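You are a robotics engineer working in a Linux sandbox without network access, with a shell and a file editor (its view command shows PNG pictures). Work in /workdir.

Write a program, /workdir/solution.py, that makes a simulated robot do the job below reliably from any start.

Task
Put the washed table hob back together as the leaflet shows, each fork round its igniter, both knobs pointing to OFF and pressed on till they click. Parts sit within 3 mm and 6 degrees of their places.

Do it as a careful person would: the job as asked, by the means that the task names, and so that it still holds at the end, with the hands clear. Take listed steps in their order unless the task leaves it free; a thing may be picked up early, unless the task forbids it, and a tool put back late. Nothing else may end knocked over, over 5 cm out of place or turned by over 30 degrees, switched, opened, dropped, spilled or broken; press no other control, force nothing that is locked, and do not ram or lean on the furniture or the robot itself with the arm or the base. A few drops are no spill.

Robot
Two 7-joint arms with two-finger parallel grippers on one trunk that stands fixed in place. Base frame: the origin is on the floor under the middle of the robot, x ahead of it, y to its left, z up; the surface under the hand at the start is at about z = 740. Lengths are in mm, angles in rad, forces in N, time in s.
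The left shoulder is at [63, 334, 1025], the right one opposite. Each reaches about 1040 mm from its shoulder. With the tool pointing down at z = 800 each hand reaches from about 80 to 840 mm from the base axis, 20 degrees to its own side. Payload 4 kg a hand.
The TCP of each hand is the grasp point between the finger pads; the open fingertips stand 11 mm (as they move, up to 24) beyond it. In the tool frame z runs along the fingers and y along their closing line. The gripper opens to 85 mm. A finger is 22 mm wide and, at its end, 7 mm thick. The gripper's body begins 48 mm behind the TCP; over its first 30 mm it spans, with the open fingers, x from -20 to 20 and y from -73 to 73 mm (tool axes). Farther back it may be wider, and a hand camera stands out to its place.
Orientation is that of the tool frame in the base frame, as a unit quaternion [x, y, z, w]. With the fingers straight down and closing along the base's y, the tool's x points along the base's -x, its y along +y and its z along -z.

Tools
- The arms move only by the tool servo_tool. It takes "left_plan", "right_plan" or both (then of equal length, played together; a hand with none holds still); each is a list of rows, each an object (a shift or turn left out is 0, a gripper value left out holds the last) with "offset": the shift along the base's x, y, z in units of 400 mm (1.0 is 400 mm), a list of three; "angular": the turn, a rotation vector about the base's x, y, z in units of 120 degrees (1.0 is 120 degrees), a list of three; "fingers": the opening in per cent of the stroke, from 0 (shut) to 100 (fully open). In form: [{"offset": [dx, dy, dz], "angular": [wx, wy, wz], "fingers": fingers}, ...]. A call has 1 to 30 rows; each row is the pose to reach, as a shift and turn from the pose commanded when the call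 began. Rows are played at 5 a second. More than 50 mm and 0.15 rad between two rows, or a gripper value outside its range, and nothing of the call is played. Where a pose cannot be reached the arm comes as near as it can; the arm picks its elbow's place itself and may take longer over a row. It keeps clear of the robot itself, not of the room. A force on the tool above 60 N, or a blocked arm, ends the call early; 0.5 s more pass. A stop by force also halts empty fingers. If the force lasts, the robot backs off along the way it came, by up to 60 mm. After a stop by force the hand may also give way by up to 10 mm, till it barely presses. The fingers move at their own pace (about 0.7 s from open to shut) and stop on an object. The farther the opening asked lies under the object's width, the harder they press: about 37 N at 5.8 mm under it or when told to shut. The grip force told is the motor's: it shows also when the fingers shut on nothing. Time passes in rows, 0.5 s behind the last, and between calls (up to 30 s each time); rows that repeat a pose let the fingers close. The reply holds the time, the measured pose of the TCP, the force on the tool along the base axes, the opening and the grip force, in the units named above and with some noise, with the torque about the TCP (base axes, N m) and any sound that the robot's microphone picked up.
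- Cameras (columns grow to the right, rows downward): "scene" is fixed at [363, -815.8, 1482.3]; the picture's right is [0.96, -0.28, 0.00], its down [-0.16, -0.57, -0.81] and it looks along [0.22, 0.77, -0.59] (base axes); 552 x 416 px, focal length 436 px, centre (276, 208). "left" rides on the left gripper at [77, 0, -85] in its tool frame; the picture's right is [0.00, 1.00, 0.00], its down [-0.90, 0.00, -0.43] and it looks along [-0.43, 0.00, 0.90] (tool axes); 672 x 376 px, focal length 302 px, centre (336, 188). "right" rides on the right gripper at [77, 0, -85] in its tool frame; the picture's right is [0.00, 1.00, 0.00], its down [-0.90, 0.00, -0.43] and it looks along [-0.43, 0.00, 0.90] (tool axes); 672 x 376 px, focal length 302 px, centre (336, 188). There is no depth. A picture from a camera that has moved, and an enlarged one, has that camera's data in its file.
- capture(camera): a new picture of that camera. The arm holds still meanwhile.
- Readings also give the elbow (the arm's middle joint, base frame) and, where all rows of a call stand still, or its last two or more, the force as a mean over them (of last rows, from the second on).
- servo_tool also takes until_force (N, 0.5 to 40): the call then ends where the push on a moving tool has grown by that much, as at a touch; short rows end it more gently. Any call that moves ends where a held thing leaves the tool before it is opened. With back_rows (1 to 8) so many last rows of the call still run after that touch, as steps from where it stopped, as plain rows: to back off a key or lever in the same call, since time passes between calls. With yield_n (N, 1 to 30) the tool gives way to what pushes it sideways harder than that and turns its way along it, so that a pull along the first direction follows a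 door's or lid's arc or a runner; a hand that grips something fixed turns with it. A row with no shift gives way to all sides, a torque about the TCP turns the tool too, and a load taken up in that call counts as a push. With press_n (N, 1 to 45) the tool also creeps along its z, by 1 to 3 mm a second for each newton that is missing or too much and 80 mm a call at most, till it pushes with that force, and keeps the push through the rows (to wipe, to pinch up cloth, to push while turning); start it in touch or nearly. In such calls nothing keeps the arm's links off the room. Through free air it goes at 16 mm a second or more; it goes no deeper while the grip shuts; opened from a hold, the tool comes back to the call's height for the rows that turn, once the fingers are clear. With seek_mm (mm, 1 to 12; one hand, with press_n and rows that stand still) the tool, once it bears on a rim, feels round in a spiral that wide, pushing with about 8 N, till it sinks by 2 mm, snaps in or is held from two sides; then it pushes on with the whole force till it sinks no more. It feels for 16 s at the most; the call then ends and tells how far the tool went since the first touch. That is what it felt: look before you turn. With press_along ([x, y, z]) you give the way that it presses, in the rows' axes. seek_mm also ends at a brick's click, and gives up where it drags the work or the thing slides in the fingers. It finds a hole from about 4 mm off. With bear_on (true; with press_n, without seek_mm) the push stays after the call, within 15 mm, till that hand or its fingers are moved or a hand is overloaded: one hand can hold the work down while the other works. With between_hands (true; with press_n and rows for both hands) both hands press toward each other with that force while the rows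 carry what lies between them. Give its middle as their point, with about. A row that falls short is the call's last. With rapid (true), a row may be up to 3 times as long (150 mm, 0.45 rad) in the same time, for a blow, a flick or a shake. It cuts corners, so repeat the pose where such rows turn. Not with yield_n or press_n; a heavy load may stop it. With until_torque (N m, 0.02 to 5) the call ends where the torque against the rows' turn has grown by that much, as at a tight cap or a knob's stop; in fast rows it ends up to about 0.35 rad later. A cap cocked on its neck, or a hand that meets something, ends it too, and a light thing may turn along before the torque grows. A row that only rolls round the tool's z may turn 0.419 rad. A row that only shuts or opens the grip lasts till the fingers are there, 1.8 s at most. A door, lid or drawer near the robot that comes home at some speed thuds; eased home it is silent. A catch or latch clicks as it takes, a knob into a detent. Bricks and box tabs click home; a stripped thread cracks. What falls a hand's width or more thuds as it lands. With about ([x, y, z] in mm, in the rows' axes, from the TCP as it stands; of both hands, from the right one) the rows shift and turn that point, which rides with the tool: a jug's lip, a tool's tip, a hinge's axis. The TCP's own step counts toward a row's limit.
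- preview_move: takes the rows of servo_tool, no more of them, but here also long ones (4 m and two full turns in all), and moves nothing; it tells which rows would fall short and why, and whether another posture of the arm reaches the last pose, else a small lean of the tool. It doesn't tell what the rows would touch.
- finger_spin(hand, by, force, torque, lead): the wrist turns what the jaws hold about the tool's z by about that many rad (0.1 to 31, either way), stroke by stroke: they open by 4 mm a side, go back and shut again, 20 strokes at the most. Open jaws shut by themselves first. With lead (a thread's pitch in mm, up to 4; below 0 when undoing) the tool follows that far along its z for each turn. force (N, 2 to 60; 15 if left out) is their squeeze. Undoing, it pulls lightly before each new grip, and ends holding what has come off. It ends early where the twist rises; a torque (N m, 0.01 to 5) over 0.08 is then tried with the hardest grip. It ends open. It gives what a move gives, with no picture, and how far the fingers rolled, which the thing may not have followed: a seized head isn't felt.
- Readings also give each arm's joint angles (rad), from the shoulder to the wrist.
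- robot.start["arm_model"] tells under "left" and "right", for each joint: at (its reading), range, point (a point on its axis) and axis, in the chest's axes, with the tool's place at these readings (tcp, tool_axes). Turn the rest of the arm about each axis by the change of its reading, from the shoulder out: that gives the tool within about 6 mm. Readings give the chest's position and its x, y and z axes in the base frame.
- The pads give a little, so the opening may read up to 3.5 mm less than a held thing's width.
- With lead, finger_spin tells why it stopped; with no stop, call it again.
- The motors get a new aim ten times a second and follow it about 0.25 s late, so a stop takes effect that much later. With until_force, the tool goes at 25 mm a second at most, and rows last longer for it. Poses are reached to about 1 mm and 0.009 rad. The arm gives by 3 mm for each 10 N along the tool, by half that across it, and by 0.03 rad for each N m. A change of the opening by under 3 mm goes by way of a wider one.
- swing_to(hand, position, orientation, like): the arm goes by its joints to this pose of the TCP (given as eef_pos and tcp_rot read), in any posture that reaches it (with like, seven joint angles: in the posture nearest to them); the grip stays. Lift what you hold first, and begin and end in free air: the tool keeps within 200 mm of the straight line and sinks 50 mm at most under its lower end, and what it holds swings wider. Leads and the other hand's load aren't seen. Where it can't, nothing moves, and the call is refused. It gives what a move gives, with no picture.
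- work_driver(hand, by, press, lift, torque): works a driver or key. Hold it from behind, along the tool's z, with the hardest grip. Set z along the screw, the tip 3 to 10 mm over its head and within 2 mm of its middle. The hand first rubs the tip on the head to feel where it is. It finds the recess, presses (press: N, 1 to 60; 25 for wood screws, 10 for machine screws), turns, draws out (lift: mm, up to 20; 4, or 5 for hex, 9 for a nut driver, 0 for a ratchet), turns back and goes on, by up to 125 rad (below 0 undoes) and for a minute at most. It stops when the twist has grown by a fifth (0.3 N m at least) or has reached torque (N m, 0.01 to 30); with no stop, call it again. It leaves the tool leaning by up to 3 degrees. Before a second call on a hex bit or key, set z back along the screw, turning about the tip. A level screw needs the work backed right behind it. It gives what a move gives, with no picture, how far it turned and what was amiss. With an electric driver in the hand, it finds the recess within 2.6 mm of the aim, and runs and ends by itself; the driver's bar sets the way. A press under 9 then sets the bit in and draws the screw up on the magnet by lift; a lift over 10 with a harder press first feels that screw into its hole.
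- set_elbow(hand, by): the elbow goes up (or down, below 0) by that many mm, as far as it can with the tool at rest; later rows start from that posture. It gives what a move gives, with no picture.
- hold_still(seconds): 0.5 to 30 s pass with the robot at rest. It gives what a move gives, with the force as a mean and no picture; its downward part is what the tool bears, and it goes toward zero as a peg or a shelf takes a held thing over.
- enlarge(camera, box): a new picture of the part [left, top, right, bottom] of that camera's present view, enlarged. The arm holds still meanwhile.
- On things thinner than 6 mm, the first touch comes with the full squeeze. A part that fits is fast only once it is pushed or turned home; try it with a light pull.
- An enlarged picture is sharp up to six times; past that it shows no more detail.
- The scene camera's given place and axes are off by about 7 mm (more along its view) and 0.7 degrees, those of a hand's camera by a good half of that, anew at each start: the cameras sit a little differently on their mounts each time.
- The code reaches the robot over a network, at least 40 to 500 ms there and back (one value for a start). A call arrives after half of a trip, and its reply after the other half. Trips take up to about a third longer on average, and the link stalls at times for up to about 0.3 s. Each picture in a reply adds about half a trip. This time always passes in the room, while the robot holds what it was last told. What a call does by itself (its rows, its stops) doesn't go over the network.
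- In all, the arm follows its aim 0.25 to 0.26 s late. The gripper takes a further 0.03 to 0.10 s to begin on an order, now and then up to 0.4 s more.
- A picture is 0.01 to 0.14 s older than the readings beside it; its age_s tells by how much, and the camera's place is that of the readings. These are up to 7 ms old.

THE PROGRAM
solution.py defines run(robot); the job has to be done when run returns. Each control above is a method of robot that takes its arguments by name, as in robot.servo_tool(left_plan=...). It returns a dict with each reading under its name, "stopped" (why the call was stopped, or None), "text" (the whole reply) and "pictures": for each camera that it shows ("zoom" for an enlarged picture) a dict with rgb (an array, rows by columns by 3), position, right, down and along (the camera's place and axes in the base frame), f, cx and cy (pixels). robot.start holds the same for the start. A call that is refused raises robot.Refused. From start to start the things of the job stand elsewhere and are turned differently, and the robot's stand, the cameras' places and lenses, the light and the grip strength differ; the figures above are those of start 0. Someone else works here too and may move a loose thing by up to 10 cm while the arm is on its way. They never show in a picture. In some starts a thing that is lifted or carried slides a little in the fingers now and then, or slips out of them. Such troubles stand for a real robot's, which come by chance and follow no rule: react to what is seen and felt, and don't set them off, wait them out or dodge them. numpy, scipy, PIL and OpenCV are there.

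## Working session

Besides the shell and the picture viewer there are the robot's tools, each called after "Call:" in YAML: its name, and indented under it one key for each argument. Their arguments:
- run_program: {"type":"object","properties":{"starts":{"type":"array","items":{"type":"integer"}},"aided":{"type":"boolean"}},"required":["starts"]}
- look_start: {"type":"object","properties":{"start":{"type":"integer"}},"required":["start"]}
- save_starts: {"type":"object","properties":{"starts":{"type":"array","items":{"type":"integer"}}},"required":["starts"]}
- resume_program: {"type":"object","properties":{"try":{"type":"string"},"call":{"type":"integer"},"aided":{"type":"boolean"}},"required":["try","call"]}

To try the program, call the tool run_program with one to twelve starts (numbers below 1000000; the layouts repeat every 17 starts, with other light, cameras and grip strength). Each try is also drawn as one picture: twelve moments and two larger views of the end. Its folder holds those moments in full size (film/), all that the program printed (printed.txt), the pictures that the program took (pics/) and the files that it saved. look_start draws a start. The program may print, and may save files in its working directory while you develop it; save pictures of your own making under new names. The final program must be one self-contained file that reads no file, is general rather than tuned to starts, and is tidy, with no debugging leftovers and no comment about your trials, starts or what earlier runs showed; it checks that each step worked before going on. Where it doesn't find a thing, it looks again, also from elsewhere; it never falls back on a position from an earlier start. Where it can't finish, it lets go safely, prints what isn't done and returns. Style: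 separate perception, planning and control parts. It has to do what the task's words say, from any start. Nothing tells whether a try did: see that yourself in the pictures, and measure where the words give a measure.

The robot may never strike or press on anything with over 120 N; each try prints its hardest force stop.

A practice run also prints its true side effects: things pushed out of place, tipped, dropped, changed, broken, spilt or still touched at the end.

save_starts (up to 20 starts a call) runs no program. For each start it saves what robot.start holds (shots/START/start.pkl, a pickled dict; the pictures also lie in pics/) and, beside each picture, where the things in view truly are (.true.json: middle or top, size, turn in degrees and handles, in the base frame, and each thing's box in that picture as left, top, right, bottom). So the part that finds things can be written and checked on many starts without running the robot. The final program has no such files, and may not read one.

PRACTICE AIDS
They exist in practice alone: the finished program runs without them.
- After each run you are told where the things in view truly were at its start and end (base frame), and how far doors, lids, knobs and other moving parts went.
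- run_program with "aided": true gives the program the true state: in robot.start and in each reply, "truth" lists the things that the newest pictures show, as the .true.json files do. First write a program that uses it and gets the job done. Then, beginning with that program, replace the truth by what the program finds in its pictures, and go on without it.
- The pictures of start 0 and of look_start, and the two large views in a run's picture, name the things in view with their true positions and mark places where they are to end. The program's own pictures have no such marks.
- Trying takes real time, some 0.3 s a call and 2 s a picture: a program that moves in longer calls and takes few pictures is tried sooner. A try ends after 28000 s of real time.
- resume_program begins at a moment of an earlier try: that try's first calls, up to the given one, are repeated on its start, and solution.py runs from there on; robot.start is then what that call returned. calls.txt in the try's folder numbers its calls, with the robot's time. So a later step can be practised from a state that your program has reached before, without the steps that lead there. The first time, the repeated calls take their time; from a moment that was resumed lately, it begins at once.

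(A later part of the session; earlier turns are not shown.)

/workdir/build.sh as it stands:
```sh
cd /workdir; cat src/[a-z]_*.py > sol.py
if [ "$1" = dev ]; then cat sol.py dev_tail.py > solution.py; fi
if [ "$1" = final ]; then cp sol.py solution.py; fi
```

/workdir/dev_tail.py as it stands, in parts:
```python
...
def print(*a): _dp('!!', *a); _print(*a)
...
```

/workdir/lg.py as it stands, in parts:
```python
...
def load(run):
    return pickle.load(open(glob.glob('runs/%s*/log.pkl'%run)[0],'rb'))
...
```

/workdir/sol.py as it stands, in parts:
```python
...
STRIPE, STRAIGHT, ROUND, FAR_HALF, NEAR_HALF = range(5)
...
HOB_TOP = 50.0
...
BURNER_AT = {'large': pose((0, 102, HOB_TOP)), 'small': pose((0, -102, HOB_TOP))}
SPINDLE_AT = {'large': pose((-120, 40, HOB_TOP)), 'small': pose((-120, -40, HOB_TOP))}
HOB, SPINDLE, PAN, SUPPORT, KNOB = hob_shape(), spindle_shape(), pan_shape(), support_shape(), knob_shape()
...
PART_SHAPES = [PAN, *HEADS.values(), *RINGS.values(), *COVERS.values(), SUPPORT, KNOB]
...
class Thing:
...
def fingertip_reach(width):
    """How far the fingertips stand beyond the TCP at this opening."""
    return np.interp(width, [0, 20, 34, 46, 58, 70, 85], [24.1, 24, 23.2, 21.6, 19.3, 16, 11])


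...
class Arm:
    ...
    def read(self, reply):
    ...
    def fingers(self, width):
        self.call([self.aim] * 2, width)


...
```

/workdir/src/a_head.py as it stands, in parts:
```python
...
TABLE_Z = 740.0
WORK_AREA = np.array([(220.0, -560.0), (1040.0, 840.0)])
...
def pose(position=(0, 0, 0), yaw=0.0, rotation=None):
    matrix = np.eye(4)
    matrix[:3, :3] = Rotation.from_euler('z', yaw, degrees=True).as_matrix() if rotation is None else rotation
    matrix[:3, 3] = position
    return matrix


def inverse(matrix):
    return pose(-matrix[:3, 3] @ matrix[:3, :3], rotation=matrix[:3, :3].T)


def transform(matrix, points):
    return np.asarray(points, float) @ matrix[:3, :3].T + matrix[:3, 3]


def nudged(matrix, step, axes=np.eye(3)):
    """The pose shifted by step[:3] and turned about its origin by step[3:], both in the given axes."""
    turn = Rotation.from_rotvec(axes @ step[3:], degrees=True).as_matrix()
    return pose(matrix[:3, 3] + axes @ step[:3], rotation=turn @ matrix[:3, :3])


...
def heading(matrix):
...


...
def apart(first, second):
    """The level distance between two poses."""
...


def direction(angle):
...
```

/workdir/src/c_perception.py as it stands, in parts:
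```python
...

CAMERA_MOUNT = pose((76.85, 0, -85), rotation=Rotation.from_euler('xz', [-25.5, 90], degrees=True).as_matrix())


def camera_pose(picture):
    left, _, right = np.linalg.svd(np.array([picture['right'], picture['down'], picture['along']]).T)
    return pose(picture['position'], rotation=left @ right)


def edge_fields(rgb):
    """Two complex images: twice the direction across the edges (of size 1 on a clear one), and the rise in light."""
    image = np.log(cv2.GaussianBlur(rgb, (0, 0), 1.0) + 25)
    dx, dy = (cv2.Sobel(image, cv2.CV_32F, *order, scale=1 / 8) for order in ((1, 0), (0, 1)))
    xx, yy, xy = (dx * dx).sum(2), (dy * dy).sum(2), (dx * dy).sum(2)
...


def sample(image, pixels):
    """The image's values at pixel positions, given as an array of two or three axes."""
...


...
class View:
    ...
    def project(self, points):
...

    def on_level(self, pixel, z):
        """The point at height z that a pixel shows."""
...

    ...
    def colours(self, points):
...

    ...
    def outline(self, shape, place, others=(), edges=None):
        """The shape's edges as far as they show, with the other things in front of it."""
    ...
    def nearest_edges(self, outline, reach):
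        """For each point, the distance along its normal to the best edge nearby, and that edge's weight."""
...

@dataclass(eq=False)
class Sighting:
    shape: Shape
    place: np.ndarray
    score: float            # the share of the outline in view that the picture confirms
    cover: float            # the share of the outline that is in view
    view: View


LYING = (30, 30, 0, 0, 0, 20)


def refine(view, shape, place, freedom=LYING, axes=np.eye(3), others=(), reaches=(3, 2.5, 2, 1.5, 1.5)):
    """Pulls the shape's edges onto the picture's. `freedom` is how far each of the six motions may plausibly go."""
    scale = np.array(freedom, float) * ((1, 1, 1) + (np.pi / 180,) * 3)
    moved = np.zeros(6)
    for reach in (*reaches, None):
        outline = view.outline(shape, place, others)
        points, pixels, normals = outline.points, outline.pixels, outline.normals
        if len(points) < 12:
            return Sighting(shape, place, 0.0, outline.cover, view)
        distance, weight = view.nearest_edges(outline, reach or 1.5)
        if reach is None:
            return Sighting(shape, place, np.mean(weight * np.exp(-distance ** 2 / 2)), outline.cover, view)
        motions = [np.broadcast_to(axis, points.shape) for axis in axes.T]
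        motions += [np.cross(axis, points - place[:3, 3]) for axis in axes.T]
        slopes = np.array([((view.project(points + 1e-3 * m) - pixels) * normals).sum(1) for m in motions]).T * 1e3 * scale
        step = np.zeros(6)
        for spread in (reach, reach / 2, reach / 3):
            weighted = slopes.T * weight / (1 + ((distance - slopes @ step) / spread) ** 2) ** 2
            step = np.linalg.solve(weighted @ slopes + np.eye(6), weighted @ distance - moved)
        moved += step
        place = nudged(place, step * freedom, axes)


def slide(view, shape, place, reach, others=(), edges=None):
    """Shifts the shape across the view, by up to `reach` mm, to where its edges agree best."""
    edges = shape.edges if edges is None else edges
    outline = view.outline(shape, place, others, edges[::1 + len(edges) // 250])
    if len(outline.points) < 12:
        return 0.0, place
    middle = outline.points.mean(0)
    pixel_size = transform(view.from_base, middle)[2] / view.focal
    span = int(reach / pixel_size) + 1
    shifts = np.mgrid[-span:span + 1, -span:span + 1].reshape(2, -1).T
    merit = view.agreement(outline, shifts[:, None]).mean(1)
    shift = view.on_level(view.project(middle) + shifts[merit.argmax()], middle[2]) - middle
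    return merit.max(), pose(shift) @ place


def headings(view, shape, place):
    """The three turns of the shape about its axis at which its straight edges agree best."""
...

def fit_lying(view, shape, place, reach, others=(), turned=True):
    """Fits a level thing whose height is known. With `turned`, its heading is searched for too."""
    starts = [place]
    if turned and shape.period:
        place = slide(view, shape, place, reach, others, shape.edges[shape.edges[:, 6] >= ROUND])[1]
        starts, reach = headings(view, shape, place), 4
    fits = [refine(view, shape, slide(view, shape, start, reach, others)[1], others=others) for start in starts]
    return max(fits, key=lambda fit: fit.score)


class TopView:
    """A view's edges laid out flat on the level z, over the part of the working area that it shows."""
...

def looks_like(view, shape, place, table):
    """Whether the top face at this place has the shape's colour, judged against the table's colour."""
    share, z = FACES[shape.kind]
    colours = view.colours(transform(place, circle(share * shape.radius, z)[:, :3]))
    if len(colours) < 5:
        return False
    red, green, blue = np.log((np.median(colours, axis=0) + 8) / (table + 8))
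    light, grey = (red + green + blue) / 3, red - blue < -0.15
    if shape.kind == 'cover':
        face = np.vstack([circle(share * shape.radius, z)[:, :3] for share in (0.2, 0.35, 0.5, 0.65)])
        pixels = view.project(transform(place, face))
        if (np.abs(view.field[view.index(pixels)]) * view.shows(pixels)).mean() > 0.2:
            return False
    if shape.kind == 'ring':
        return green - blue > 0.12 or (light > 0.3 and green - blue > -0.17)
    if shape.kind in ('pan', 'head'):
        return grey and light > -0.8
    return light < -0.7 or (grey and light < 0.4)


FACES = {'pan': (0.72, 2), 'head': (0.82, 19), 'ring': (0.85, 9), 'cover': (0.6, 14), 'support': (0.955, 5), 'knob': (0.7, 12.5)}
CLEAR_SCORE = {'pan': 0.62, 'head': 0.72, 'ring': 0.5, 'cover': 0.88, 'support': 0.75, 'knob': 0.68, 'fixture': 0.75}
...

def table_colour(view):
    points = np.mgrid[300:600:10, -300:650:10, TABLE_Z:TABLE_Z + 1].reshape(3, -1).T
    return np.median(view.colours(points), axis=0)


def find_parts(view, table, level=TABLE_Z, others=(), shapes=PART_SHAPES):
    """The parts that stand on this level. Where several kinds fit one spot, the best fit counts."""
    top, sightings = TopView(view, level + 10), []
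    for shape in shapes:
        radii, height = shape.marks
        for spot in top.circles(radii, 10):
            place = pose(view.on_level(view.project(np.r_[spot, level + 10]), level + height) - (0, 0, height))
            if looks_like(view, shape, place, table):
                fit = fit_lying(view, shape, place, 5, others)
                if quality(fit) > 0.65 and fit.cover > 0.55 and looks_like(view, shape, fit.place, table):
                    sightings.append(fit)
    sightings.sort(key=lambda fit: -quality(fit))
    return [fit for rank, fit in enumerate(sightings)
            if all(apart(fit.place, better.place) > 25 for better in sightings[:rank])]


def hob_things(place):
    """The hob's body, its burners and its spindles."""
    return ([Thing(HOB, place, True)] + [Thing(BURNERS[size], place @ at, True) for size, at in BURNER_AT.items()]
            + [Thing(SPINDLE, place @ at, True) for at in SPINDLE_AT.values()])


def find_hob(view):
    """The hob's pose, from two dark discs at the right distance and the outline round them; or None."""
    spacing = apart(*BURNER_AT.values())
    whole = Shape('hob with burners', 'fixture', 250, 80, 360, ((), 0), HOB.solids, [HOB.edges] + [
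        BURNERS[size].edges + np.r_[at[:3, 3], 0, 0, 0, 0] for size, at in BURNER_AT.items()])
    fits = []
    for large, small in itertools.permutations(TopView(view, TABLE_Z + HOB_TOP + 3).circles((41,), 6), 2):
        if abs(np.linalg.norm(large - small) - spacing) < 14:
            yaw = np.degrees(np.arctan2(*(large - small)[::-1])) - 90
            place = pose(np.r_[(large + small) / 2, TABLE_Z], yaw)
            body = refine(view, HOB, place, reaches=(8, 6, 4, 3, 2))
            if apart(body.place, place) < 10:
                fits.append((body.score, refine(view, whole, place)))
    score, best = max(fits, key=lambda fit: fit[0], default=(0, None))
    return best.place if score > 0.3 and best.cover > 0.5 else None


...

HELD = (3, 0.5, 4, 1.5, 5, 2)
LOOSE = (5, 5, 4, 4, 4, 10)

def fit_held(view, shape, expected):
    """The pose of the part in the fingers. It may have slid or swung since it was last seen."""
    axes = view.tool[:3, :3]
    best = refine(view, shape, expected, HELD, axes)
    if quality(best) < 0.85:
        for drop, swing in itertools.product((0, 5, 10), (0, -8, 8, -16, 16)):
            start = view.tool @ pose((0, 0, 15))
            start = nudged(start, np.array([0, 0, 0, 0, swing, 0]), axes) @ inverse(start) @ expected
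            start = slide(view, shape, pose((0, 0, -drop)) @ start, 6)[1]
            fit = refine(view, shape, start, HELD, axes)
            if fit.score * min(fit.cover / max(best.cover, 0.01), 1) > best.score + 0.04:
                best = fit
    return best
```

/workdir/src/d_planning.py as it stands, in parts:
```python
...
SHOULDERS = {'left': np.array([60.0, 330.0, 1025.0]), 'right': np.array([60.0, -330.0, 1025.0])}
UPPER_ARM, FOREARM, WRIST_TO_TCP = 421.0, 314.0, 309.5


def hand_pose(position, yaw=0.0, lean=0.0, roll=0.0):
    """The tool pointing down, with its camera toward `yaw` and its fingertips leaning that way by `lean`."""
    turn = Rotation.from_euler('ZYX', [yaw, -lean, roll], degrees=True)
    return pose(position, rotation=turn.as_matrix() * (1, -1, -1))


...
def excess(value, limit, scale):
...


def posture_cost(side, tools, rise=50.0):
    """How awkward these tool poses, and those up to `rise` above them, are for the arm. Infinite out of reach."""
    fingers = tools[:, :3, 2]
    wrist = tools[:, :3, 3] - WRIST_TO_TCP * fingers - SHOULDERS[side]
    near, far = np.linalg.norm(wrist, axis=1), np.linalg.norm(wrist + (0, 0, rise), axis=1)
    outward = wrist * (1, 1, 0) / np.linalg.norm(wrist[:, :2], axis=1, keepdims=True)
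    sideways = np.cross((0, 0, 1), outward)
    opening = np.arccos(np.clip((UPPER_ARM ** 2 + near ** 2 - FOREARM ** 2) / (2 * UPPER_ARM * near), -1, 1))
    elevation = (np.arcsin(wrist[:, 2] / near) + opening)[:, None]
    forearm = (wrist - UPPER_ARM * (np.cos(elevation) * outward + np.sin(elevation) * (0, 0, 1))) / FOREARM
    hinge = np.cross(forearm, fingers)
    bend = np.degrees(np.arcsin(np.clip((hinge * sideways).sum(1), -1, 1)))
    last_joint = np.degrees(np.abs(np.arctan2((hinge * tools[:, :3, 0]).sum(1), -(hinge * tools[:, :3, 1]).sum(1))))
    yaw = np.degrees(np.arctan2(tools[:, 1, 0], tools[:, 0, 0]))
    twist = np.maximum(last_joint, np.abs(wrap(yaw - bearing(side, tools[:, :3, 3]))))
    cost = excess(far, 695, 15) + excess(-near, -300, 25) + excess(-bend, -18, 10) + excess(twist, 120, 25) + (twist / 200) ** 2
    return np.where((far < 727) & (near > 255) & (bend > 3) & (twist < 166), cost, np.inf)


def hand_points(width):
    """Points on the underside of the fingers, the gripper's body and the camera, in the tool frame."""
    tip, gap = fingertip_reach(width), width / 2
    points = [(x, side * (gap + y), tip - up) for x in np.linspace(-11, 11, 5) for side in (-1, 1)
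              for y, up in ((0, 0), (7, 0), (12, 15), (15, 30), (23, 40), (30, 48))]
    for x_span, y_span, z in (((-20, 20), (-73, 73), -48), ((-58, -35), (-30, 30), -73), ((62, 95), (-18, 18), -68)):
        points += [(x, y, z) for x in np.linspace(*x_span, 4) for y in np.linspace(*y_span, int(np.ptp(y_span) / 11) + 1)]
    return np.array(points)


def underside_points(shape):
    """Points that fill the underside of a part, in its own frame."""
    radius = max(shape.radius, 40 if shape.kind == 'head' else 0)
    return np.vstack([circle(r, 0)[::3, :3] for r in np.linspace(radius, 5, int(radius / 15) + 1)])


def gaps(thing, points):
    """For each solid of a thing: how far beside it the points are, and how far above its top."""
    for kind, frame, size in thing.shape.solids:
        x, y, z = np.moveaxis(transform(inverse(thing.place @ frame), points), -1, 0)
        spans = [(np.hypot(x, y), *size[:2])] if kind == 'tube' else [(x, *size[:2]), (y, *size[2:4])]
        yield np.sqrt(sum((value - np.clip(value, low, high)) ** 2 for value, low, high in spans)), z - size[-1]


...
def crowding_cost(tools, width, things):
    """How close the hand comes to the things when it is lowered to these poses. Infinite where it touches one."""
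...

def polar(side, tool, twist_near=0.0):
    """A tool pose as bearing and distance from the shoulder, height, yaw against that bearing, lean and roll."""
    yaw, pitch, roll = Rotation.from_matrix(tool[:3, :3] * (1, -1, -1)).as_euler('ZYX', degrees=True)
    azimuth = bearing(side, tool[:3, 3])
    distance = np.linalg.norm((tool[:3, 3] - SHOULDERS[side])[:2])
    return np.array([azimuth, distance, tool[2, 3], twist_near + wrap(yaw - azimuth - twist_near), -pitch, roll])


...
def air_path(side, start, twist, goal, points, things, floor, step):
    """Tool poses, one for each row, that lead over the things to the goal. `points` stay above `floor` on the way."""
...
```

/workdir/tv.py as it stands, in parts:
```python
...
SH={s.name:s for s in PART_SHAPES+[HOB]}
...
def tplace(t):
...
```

```bash
cd /workdir && cp -r src src_old && python3 - <<'E'
import re
p='src/c_perception.py'; s=open(p).read()

# Sighting without view; multi-view refine
a=s.index('@dataclass(eq=False)\nclass Sighting'); b=s.index('def slide(')
s=s[:a]+'''@dataclass(eq=False)
class Sighting:
    shape: Shape
    place: np.ndarray
    score: float            # the share of the outline in view that the picture confirms
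    cover: float            # the share of the outline that is in view


def quality(sighting):
    """The score against that of a clear view of this kind of thing."""
    return sighting.score / CLEAR_SCORE[sighting.shape.kind]


def edge_slopes(view, outline, place, axes):
    """By how many pixels each point of an outline moves along its normal for each of the six motions."""
    motions = [np.broadcast_to(axis, outline.points.shape) for axis in axes.T]
    motions += [np.cross(np.radians(axis), outline.points - place[:3, 3]) for axis in axes.T]
    moves = view.project(outline.points + 0.01 * np.array(motions)) - outline.pixels
    return 100 * (moves * outline.normals).sum(2).T


def refine(views, shape, place, freedom=LYING, others=(), axes=np.eye(3), reaches=(3, 2.5, 2, 1.5, 1.5)):
    """Pulls the shape's edges onto those in the pictures."""
    moved = np.zeros(6)
    for reach in (*reaches, None):
        outlines = {view: view.outline(shape, place, others) for view in views}
        cover = np.mean([outline.cover for outline in outlines.values()])
        if min(len(outline.points) for outline in outlines.values()) < 12:
            return Sighting(shape, place, 0.0, cover)
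        distance, weight = np.hstack([view.nearest_edges(outlines[view], reach or 1.5) for view in views])
        if reach is None:
            return Sighting(shape, place, np.mean(weight * np.exp(-distance ** 2 / 2)), cover)
        slopes = np.vstack([edge_slopes(view, outlines[view], place, axes) for view in views]) * freedom
        step = np.zeros(6)
        for spread in (reach, reach / 2, reach / 3):
            weighted = slopes.T * weight / (1 + ((distance - slopes @ step) / spread) ** 2) ** 2
            step = np.linalg.solve(weighted @ slopes + np.eye(6), weighted @ distance - moved)
        moved += step
        place = nudged(place, step * freedom, axes)


'''+s[b:]

a=s.index('def fit_lying('); b=s.index('def looks_like(')
s=s[:a]+'''def locate(view, shape, place, reach, others=(), turned=True, freedom=LYING):
    """Fits a thing that is within `reach` of this place. With `turned`, its heading is searched for too."""
    starts = [place]
    if turned and shape.period:
        place = slide(view, shape, place, reach, others, shape.edges[shape.edges[:, 6] >= ROUND])[1]
        starts, reach = headings(view, shape, place), 4
    fits = [refine([view], shape, slide(view, shape, start, reach, others)[1], freedom, others) for start in starts]
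    return max(fits, key=lambda fit: fit.score)


class FlatView:
    """A view's edges laid out on a plane, as far as it shows the area between two corners."""
    STEP = 1.5

    def __init__(self, view, plane, area=WORK_AREA):
        self.view, self.plane = view, plane
        coarse = np.mgrid[area[0][0]:area[1][0]:15, area[0][1]:area[1][1]:15].reshape(2, -1).T
        coarse = np.vstack([coarse[self.shows(coarse)], np.clip(view.eye[:2], *area)])
        self.corner = coarse.min(0) - 15
        size = np.int32((np.ptp(coarse, axis=0) + 30) / self.STEP)
        cells = self.corner + self.STEP * np.indices(size).transpose(1, 2, 0)
        self.shown = cv2.erode(np.float32(self.shows(cells)), np.ones((3, 3)))
        self.field = edge_fields(sample(view.rgb, view.project(self.points(cells))))[0] * self.shown

    def points(self, cells):
        return transform(self.plane, np.insert(cells, 2, 0, axis=-1))

    def shows(self, cells):
        eye = transform(inverse(self.plane), self.view.eye)
        steep = np.linalg.norm(cells - eye[:2], axis=-1) < 1.5 * eye[2]
        return steep & self.view.shows(self.view.project(self.points(cells)))

    def circles(self, radii, count):
        """The middles of the clearest sets of circles with these radii, and how clear each set is."""
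        span = int(max(radii) / self.STEP) + 2
        rows, columns = np.mgrid[-span:span + 1, -span:span + 1]
        band = sum(np.exp(-(np.hypot(rows, columns) - radius / self.STEP) ** 2) for radius in radii)
        kernel = band * np.exp(2j * np.arctan2(rows, columns))

        def spread(image, weights):
            return cv2.filter2D(np.float32(image), -1, np.float32(weights), borderType=cv2.BORDER_CONSTANT)

        merit = spread(self.field.real, kernel.real) + spread(self.field.imag, kernel.imag)
        merit /= np.maximum(spread(self.shown, band), 0.6 * band.sum())
        peaks = np.argwhere((merit > 0.18) & (merit == cv2.dilate(merit, np.ones((15, 15)))))
        peaks = peaks[np.argsort(-merit[tuple(peaks.T)])[:count]]
        return self.points(self.corner + self.STEP * peaks), merit[tuple(peaks.T)]


'''+s[b:]

a=s.index("FACES = {"); b=s.index('def table_colour')
s=s[:a]+s[b:]

s=s.replace('''CAMERA_MOUNT = pose((76.85, 0, -85), rotation=Rotation.from_euler('xz', [-25.5, 90], degrees=True).as_matrix())
''','''CAMERA_MOUNT = pose((76.85, 0, -85), rotation=Rotation.from_euler('xz', [-25.5, 90], degrees=True).as_matrix())

# For each kind: the circle on its top face (share of the radius, height) whose colour tells it from the others.
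FACES = {'pan': (0.72, 2), 'head': (0.82, 19), 'ring': (0.85, 9), 'cover': (0.6, 14), 'support': (0.955, 5),
         'knob': (0.7, 12.5)}
CLEAR_SCORE = {'pan': 0.62, 'head': 0.72, 'ring': 0.5, 'cover': 0.88, 'support': 0.75, 'knob': 0.68, 'fixture': 0.75}

# How far a fit may plausibly shift along, and turn about, each axis.
LYING = (30, 30, 0, 0, 0, 20)
LOOSE = (5, 5, 5, 5, 5, 10)
GRIPPED = (2, 0.5, 2.5, 1.5, 3, 1.5)
''')

a=s.index('def find_parts('); b=s.index('def hob_things(')
s=s[:a]+'''def find_parts(view, table, others):
    """The parts that stand on the table. Where several kinds fit one spot, the best fit counts."""
    flat, sightings = FlatView(view, pose((0, 0, TABLE_Z + 10))), []
    for shape in PART_SHAPES:
        radii, height = shape.marks
        for spot in flat.circles(radii, 10)[0]:
            place = pose(view.on_level(view.project(spot), TABLE_Z + height) - (0, 0, height))
            if looks_like(view, shape, place, table):
                fit = locate(view, shape, place, 5, others)
                if quality(fit) > 0.65 and fit.cover > 0.55 and looks_like(view, shape, fit.place, table):
                    sightings.append(fit)
    sightings.sort(key=lambda fit: -quality(fit))
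    return [fit for rank, fit in enumerate(sightings)
            if all(apart(fit.place, better.place) > 25 for better in sightings[:rank])]


def fallen_places(view, shape, near):
    """Poses round a point, at any height and with some tilt, whose circles show in the view; the clearest first."""
    radii, height = shape.marks
    tilts = [np.zeros(3)] + [slope * direction(yaw) for slope in (11, 22) for yaw in np.arange(0, 360, 660 / slope)]
    found = []
    for turn in Rotation.from_rotvec(tilts, degrees=True).as_matrix():
        flat = FlatView(view, pose(np.r_[near[:2], TABLE_Z + 60], rotation=turn), np.array([(-170, -170), (170, 170)]))
        for scale in np.geomspace(0.72, 1.35, int(6 + shape.radius / 4)):
            for spot, merit in zip(*flat.circles(np.multiply(radii, scale), 6)):
                place = pose(view.eye + (spot - view.eye) / scale, rotation=turn) @ pose((0, 0, -height))
                if -8 < place[2, 3] - TABLE_Z < 115:
                    found.append((merit, place))
    return [place for _, place in sorted(found, key=lambda pair: -pair[0])]


def find_fallen(views, shape, near, others):
    """The best fit of a part that may lie askew on other things, or None. `views` maps views to table colours."""
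    fits = []
    for view, table in views.items():
        places = (place for place in fallen_places(view, shape, near) if looks_like(view, shape, place, table)
                  and all(other.shape.kind != shape.kind or apart(other.place, place) > 15 for other in others))
        for place in itertools.islice(places, 25):
            fit = locate(view, shape, place, 4, others, freedom=LOOSE)
            fit = refine(views, shape, fit.place, LOOSE, others, reaches=(6, 4, 3, 2, 1.5, 1.5))
            if fit.cover > 0.5 and looks_like(view, shape, fit.place, table):
                fits.append(fit)
    best = max(fits, key=quality, default=None)
    return best if best and quality(best) > 0.7 else None


'''+s[b:]
s=s.replace("TopView(view, TABLE_Z + HOB_TOP + 3).circles((41,), 6), 2):","discs, 2):").replace("    fits = []\n    for large, small in itertools.permutations(discs","    discs, fits = FlatView(view, pose((0, 0, TABLE_Z + HOB_TOP + 3))).circles((41,), 6)[0][:, :2], []\n    for large, small in itertools.permutations(discs")
s=s.replace("refine(view, HOB,","refine([view], HOB,").replace("refine(view, whole,","refine([view], whole,").replace('fit_lying(','locate(')
a=s.index('HELD = (3, 0.5')
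s=s[:a]+'''def fit_held(view, shape, expected):
    """The pose of the part in the fingers. It may have slid, turned or swung since it was last seen."""
    axes, pads = view.tool[:3, :3], view.tool @ pose((0, 0, 15))
    firm = refine([view], shape, expected, GRIPPED, axes=axes)
    slips = itertools.product((0, 5, 10), range(-24, 25, 8)) if quality(firm) < 0.9 else [(0, 0)]
    fits = []
    for drop, swing in slips:
        start = pose((0, 0, -drop)) @ nudged(pads, np.array([0, 0, 0, 0, swing, 0]), axes) @ inverse(pads) @ expected
        fit = locate(view, shape, start, 6, freedom=LOOSE)
        if fit.cover > 0.8 * firm.cover and fit.score > firm.score + 0.05:
            fits.append(fit)
    return max(fits, key=quality, default=firm)


'''
open(p,'w').write(s)

p='src/d_planning.py'; s=open(p).read()
s=s.replace('''UPPER_ARM, FOREARM, WRIST_TO_TCP = 421.0, 314.0, 309.5
''','''UPPER_ARM, FOREARM, WRIST_TO_TCP = 421.0, 314.0, 309.5

# By how much the fingers are wider than the part on their way to it, and away from it.
TAKING_ROOM = {'pan': 8, 'head': 18, 'ring': 18, 'cover': 18, 'support': 22, 'knob': 18}
LEAVING_ROOM = {'pan': 5, 'head': 12, 'ring': 12, 'cover': 12, 'support': 14, 'knob': 12}
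DETOUR_COST = 8.0           # of setting a part down on the way and taking it anew
''')
s=s.replace('''    cost = excess(far, 695, 15) + excess(-near, -300, 25) + excess(-bend, -18, 10) + excess(twist, 120, 25) + (twist / 200) ** 2
    return np.where((far < 727) & (near > 255) & (bend > 3) & (twist < 166), cost, np.inf)
''','''    fold = np.degrees(np.arccos(np.clip((forearm * fingers).sum(1), -1, 1)))
    cost = (excess(far, 695, 15) + excess(-near, -300, 25) + excess(-bend, -18, 10) + excess(fold, 105, 6)
            + excess(twist, 120, 25) + (twist / 200) ** 2)
    return np.where((far < 727) & (near > 255) & (bend > 3) & (fold < 117) & (twist < 166), cost, np.inf)
''')
a=s.index('def hand_points('); b=s.index('def underside_points')
s=s[:a]+'''def hand_points(width):
    """Points on the underside of the fingers, the gripper's body and the camera, in the tool frame."""
    tip = fingertip_reach(width)
    points = [(x, side * (width / 2 + y), tip - up) for x in np.linspace(-11, 11, 5) for side in (-1, 1)
              for y, up in ((0, 0), (7, 0), (12, 15), (15, 30), (23, 40), (30, 48))]
    for x_span, y, z in (((-20, 20), 73, -48), ((-20, 20), 73, -78), ((-58, -35), 30, -73), ((62, 95), 18, -68)):
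        points += itertools.product(np.linspace(*x_span, 4), np.linspace(-y, y, int(y / 5.5) + 1), [z])
    return np.array(points)


'''+s[b:]
s=s.replace('gaps(thing','clearances(thing')
a=s.index('@dataclass(eq=False)\nclass Grip'); b=s.index('def polar(')
s=s[:a]+'''@dataclass(eq=False)
class Grip:
    taking: np.ndarray      # the tool's pose in the part's frame as the fingers shut
    holding: np.ndarray     # and once the part hangs in them
    width: float            # the opening on the part
    cost: float


def rim_grip(side):
    """A pinch on a pan's sloping rim, with one fingertip set on the table. The pan swings till the pads lie flat."""
    def stance(tip, roll):
        return hand_pose(tip, -90 * side, 0, -roll * side) @ pose((0, 0, -fingertip_reach(0)))

    return Grip(stance((72, 0, 3), 22), stance((71.5, 0, 5.5), 36.5), 4.2, 0.0)


def grips(shape):
    """The ways to hold a part. The fingertips always stay above its underside."""
    def grip(point, yaw, width, lean, cost=0.0):
        pads = np.add(point, (0, 0, 4 + 11 * np.sin(np.radians(abs(lean)))))
        tool = hand_pose(pads, yaw, lean) @ pose((0, 0, 4 - fingertip_reach(width)))
        return Grip(tool, tool, width, cost + (lean / 14) ** 2 * (2 if lean < 0 else 1))

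    leans = (0, 5, 10, 15, 20)
    if shape is PAN:
        return [rim_grip(side) for side in (-1, 1)]
    if shape is SUPPORT:
        return [grip((68, 0, 37), 180, 6.6, lean) for lean in (*leans, 25, 30)]
    if shape is KNOB:
        return [grip((0, 0, 14.5), yaw, 11.9, lean) for yaw in (0, 180) for lean in (-20, -10, *leans, 25, 30)]
    if shape.kind == 'head':
        return [grip((0, 0, 6), yaw + skew, 2 * shape.radius, lean, (skew / 40) ** 2)
                for yaw in (0, 180) for skew in (0, -15, 15, -30, 30) for lean in (-10, *leans)]
    return [grip((0, 0, 2 if shape.kind == 'ring' else 4), 0, 2 * shape.radius, lean) for lean in leans]


def drawn_back(shape, stance, width):
    """A tool pose in the part's frame, drawn back between the fingers till they are just above the part."""
    way = np.array([0, 0, 1]) - stance[2, 1] * stance[:3, 1]
    depth = shape.height + 8 - transform(stance, (0, 0, fingertip_reach(width)))[2]
    return pose(way * depth / way[2]) @ stance


def stance_costs(side, shape, place, stances, opening, things):
    """The part's equivalent turns at a place, and the cost of each stance of the tool at each of them."""
    turns = np.array([place @ pose(yaw=yaw) for yaw in np.arange(0, 360, shape.period or 15)])
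    tools = np.concatenate([turns @ stance for stance in stances])
    cost = posture_cost(side, tools)
    usable, on_hob = np.isfinite(cost), place[2, 3] > TABLE_Z + HOB_TOP - 4
    if usable.any():
        beside = [thing for thing in things if not (on_hob and thing.shape is HOB)]
        cost[usable] += crowding_cost(tools[usable], opening, beside)
    return turns, cost.reshape(len(stances), -1)


def differences(tools, other):
    """How unlike another one each tool pose is, roughly in mm."""
    return (np.linalg.norm(tools[..., :3, 3] - other[:3, 3], axis=-1)
            + 40 * np.linalg.norm(tools[..., :3, :3] - other[:3, :3], axis=(-2, -1)))


@dataclass(eq=False)
class Transfer:
    side: str
    grip: Grip
    opening: float          # of the fingers on their way to the part
    start: np.ndarray       # the part's pose where it is taken, turned so that the grip applies
    end: np.ndarray         # and where it is set down
    cost: float

    @property
    def grasp(self):
        return self.start @ self.grip.taking


def free_spots(shape, things):
    """Some spots on the table, apart from each other, with room for the part and the fingers."""
    spots = np.mgrid[340:620:20, -260:640:20, TABLE_Z:TABLE_Z + 1].reshape(3, -1).T
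    room = np.min([beside for thing in things for beside, _ in clearances(thing, spots)], axis=0) - shape.radius
    room = np.minimum(room, spots[:, 0] - 270 - shape.radius)
    chosen = []
    for index in np.argsort(np.abs(spots[:, 1]) / 20 - np.minimum(room, 45)):
        if room[index] > 12 and all(np.linalg.norm(spots[index] - spot) > 90 for spot in chosen):
            chosen.append(spots[index])
    yaws = np.arange(0, shape.period, 45) if shape.period > 45 else [0]
    return [pose(spot, yaw) for spot in chosen[:10] for yaw in yaws]


def spot_for(side, shape, stance, opening, things, near):
    """The best pose on the table for a part that the tool holds in this stance, or None."""
    best, least = None, np.inf
    for spot in free_spots(shape, things):
        turns, costs = stance_costs(side, shape, spot, [stance], opening, things)
        if costs.min() + apart(spot, near) / 150 < least:
            best, least = turns[costs.argmin()], costs.min() + apart(spot, near) / 150
    return best


class Planner:
    def __init__(self):
        self.failed = []    # transfers that went wrong; others are tried first

    def taking_costs(self, side, shape, start, opening, things, hovering):
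        """The part's equivalent turns where it lies, and the cost of taking it in each grip at each of them."""
        turns, costs = stance_costs(side, shape, start, [grip.taking for grip in grips(shape)], opening, things)
        if shape is PAN:
            raised = pose((0, 0, 25)) @ start
            costs += stance_costs(side, shape, raised, [grip.holding for grip in grips(shape)], opening, things)[1]
        tools = np.array([turns @ grip.taking for grip in grips(shape)])
        for failed in self.failed:
            costs += 3 * (failed.side == side) * (differences(tools, failed.grasp) < 25)
        if hovering:
            costs += np.minimum(differences(tools, hovering.grasp) / 15, 1.5) if hovering.side == side else 1.5
        return turns, costs

    def direct(self, shape, start, end, things, hovering=None):
        """The best transfer in one grip, or None. `hovering` is a transfer for which an arm already waits."""
        choices, transfers = grips(shape), []
        leaving = choices[0].width + LEAVING_ROOM[shape.kind]
        for opening in choices[0].width + np.array([TAKING_ROOM[shape.kind], 7]):
            for side in SHOULDERS:
                ends, setting = stance_costs(side, shape, end, [grip.holding for grip in choices], leaving, things)
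                starts, taking = self.taking_costs(side, shape, start, opening, things, hovering)
                transfers += [Transfer(side, grip, opening, starts[first.argmin()], ends[last.argmin()],
                                       first.min() + last.min() + grip.cost)
                              for grip, first, last in zip(choices, taking, setting)]
            best = min(transfers, key=lambda transfer: transfer.cost)
            if np.isfinite(best.cost):
                return best
        return None

    def route(self, shape, start, end, things, hovering=None):
        """The next transfer toward the end: straight there, or first to a spot from which it goes better.

        Gives the transfer, or None, and whether it is the last one.
        """
        best = self.direct(shape, start, end, things, hovering)
        total, last = best.cost if best else np.inf, True
        for spot in free_spots(shape, things) if total > DETOUR_COST else ():
            second = self.direct(shape, spot, end, things)
            if second and second.cost + DETOUR_COST < total:
                first = self.direct(shape, start, spot, things, hovering)
                if first and first.cost + second.cost + DETOUR_COST < total:
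                    best, total, last = first, first.cost + second.cost + DETOUR_COST, False
        return best, last


'''+s[b:]
open(p,'w').write(s)
E
cat > tp.py <<'E'
from tv import *
import json,glob,time,sys
def layout(i):
    T={}
    for f in glob.glob(f'shots/{i}/pics/*.true.json'):
        for t in json.load(open(f))['things']:
            if t['name'] in SH: T[t['name'],tuple(t['centre'])]=t
    L=[tplace(t) for t in T.values()]
    hob=[p for s,p in L if s is HOB][0]
    return hob,[Thing(s,p) for s,p in L if s is not HOB]
SEAT={'pan':(50,0),'head':(57,180),'ring':(76,0),'cover':(81,0),'support':(50,45),'knob':(52,0)}
if __name__=='__main__':
  for i in range(17):
    hob,parts=layout(i); things=hob_things(hob)+parts; P=Planner(); t0=time.time(); out=f'{i:2d} n={len(parts)} '
    for kind,(z,turn) in SEAT.items():
        for size in ('large','small'):
            at=hob@(SPINDLE_AT if kind=='knob' else BURNER_AT)[size]; seat=pose(np.r_[at[:2,3],740+z],heading(hob)+turn)
            c=[t for t in parts if not t.fixed and t.shape.kind==kind and (size in t.shape.name or kind in('pan','support','knob'))]
            if not c: out+=' ?'; continue
            t=min(c,key=lambda t:apart(t.place,seat)) if kind=='knob' else max(c,key=lambda t:t.place[1,3]*np.sign(seat[1,3]-hob[1,3]))
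            oth=[o for o in things if o is not t]
            tr,last=P.route(t.shape,t.place,seat,oth)
            if tr is None: out+=' |NONE'
            else:
                a=pose((0,0,25))@tr.start@tr.grip.holding; b=pose((0,0,26))@tr.end@tr.grip.holding
                pts=np.vstack([hand_points(tr.grip.width),transform(inverse(tr.grip.holding),underside_points(t.shape))])
                path=np.array(air_path(tr.side,a,polar(tr.side,a)[3],b,pts,oth,812,36)); m=posture_cost(tr.side,path,0).max()
                out+=' |%s%s%s%4.1f%s'%('' if last else '*',tr.side[0],'%4.0f>%4.0f'%(polar(tr.side,a)[3],polar(tr.side,b)[3]) if kind=='pan' else '',tr.cost,'!%.0f'%m if m>4 else '')
            t.place=seat; t.fixed=True
    print(out,' %.1fs'%(time.time()-t0))
E
sh build.sh && python3 tp.py
```

```text
 0 n=12  |l  18>  11 0.1 |l -10> -19 0.0 |l 0.5 |l 1.3 |l 1.4 |l 1.6 |l 1.2 |l 2.5 |l 0.6 |r 0.5 |r 3.6 |l 4.1  0.7s
 1 n=12  |l  32>  18 0.1 |l   4>  17 0.1 |r 0.4 |l 0.5 |l 1.7 |l 1.0 |r 1.2 |l 1.3 |r 0.0 |l 0.0 |r 5.2 |l 5.5  0.8s
 2 n=12  |l  -3> -17 0.1 |l -45> -17 0.1 |l 1.5 |l 1.1 |l 1.0 |l 1.4 |l 1.2 |l 1.7 |l 0.1 |r 0.1 |l 2.6 |r 0.8  0.7s
 3 n=12  |l  -9> -15 0.1 |l -32> -14 0.1 |l 2.2 |l 2.6 |l 1.2 |l 1.3 |l 1.1 |l 1.7 |l 0.1 |r 2.3 |l 4.5 |l 0.6  0.5s
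 4 n=12  |l  -3>  -9 0.1 |l -19> -26 0.0 |l 1.2 |r 2.4 |l 0.9 |r 1.4 |l 1.2 |r 2.1 |l 0.0 |r 0.0 |l 0.6 |r 0.8  0.5s
 5 n=12  |l  -2>  21 0.1 |l -16>  -8 0.0 |l 0.5 |l 0.8 |l 0.9 |r 1.3 |l 1.1 |l 1.3 |l 0.0 |r 0.1 |l 0.6 |r 0.7  0.5s
 6 n=12  |l -13> -13 0.1 |l  -6> -12 0.1 |l 0.7 |r 2.2 |l 0.9 |r 1.0 |l 1.1 |r 1.2 |l 0.1 |r 0.6 |l 4.1 |r 0.8  0.6s
 7 n=12  |l  10>  25 0.1 |l -18> -19 0.0 |l 0.4 |l 0.6 |l 0.8 |l 1.0 |l 1.1 |l 1.5 |l 0.1 |r 0.5 |l 0.7 |l 0.7  0.5s
 8 n=12  |l   6>  15 0.1 |l -14> -15 0.0 |l 1.3 |l 1.4 |l 0.8 |l 1.3 |l 1.2 |l 1.6 |l 0.1 |l 1.2 |l 0.6 |l 0.8  0.6s
 9 n=12  |l  10>  17 0.1 |l -27> -29 0.1 |l 0.6 |l 1.2 |l 0.8 |l 1.7 |l 1.2 |l 1.8 |l 0.2 |r 0.6 |l 1.3 |l 0.7  0.7s
10 n=12  |l  -1> -21 0.1 |l -12> -18 0.0 |l 1.4 |r 1.4 |l 0.9 |l 1.0 |l 1.2 |l 1.2 |l 0.1 |r 0.0 |l 4.2 |l 0.8  0.6s
11 n=12  |l   8> -16 0.2 |l -29> -15 0.0 |l 0.4 |r 0.8 |l 0.8 |r 1.3 |l 1.1 |l 1.6 |l 0.1 |r 0.1 |l 0.9 |r 0.6  0.6s
12 n=12  |l   2>  -3 0.1 |l -26> -36 0.1 |l 0.5 |r 2.6 |l 1.1 |r 2.2 |l 1.2 |r 2.1 |l 0.1 |r 0.2 |l 0.6 |r 0.6  0.5s
13 n=12  |l   2>  14 0.1 |l -48> -35 0.1 |l 0.5 |r 3.6 |l 0.8 |r 1.8 |l 1.2 |r 2.2 |l 0.2 |r 0.2 |r 0.7 |r 0.6  0.7s
14 n=12  |l  20>  12 0.0 |l   5> -19 0.2 |l 1.5 |r 5.6 |l 0.8 |l 1.0 |r 1.1 |l 1.2 |r 0.0 |l 0.1 |l 1.9 |l 4.1  0.8s
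15 n=12  |l  12>  23 0.1 |l -12> -24 0.0 |l 0.8 |l 1.1 |l 1.5 |l 1.6 |l 1.1 |l 1.9 |l 0.2 |r 0.2 |l 0.6 |r 0.8  0.6s
16 n=12  |l  21>  21 0.1 |l -16> -22 0.0 |l 0.4 |l 1.1 |l 0.8 |l 1.2 |l 1.2 |l 1.2 |l 1.1 |r 3.6 |*l 6.9 |l 1.8  2.2s
```

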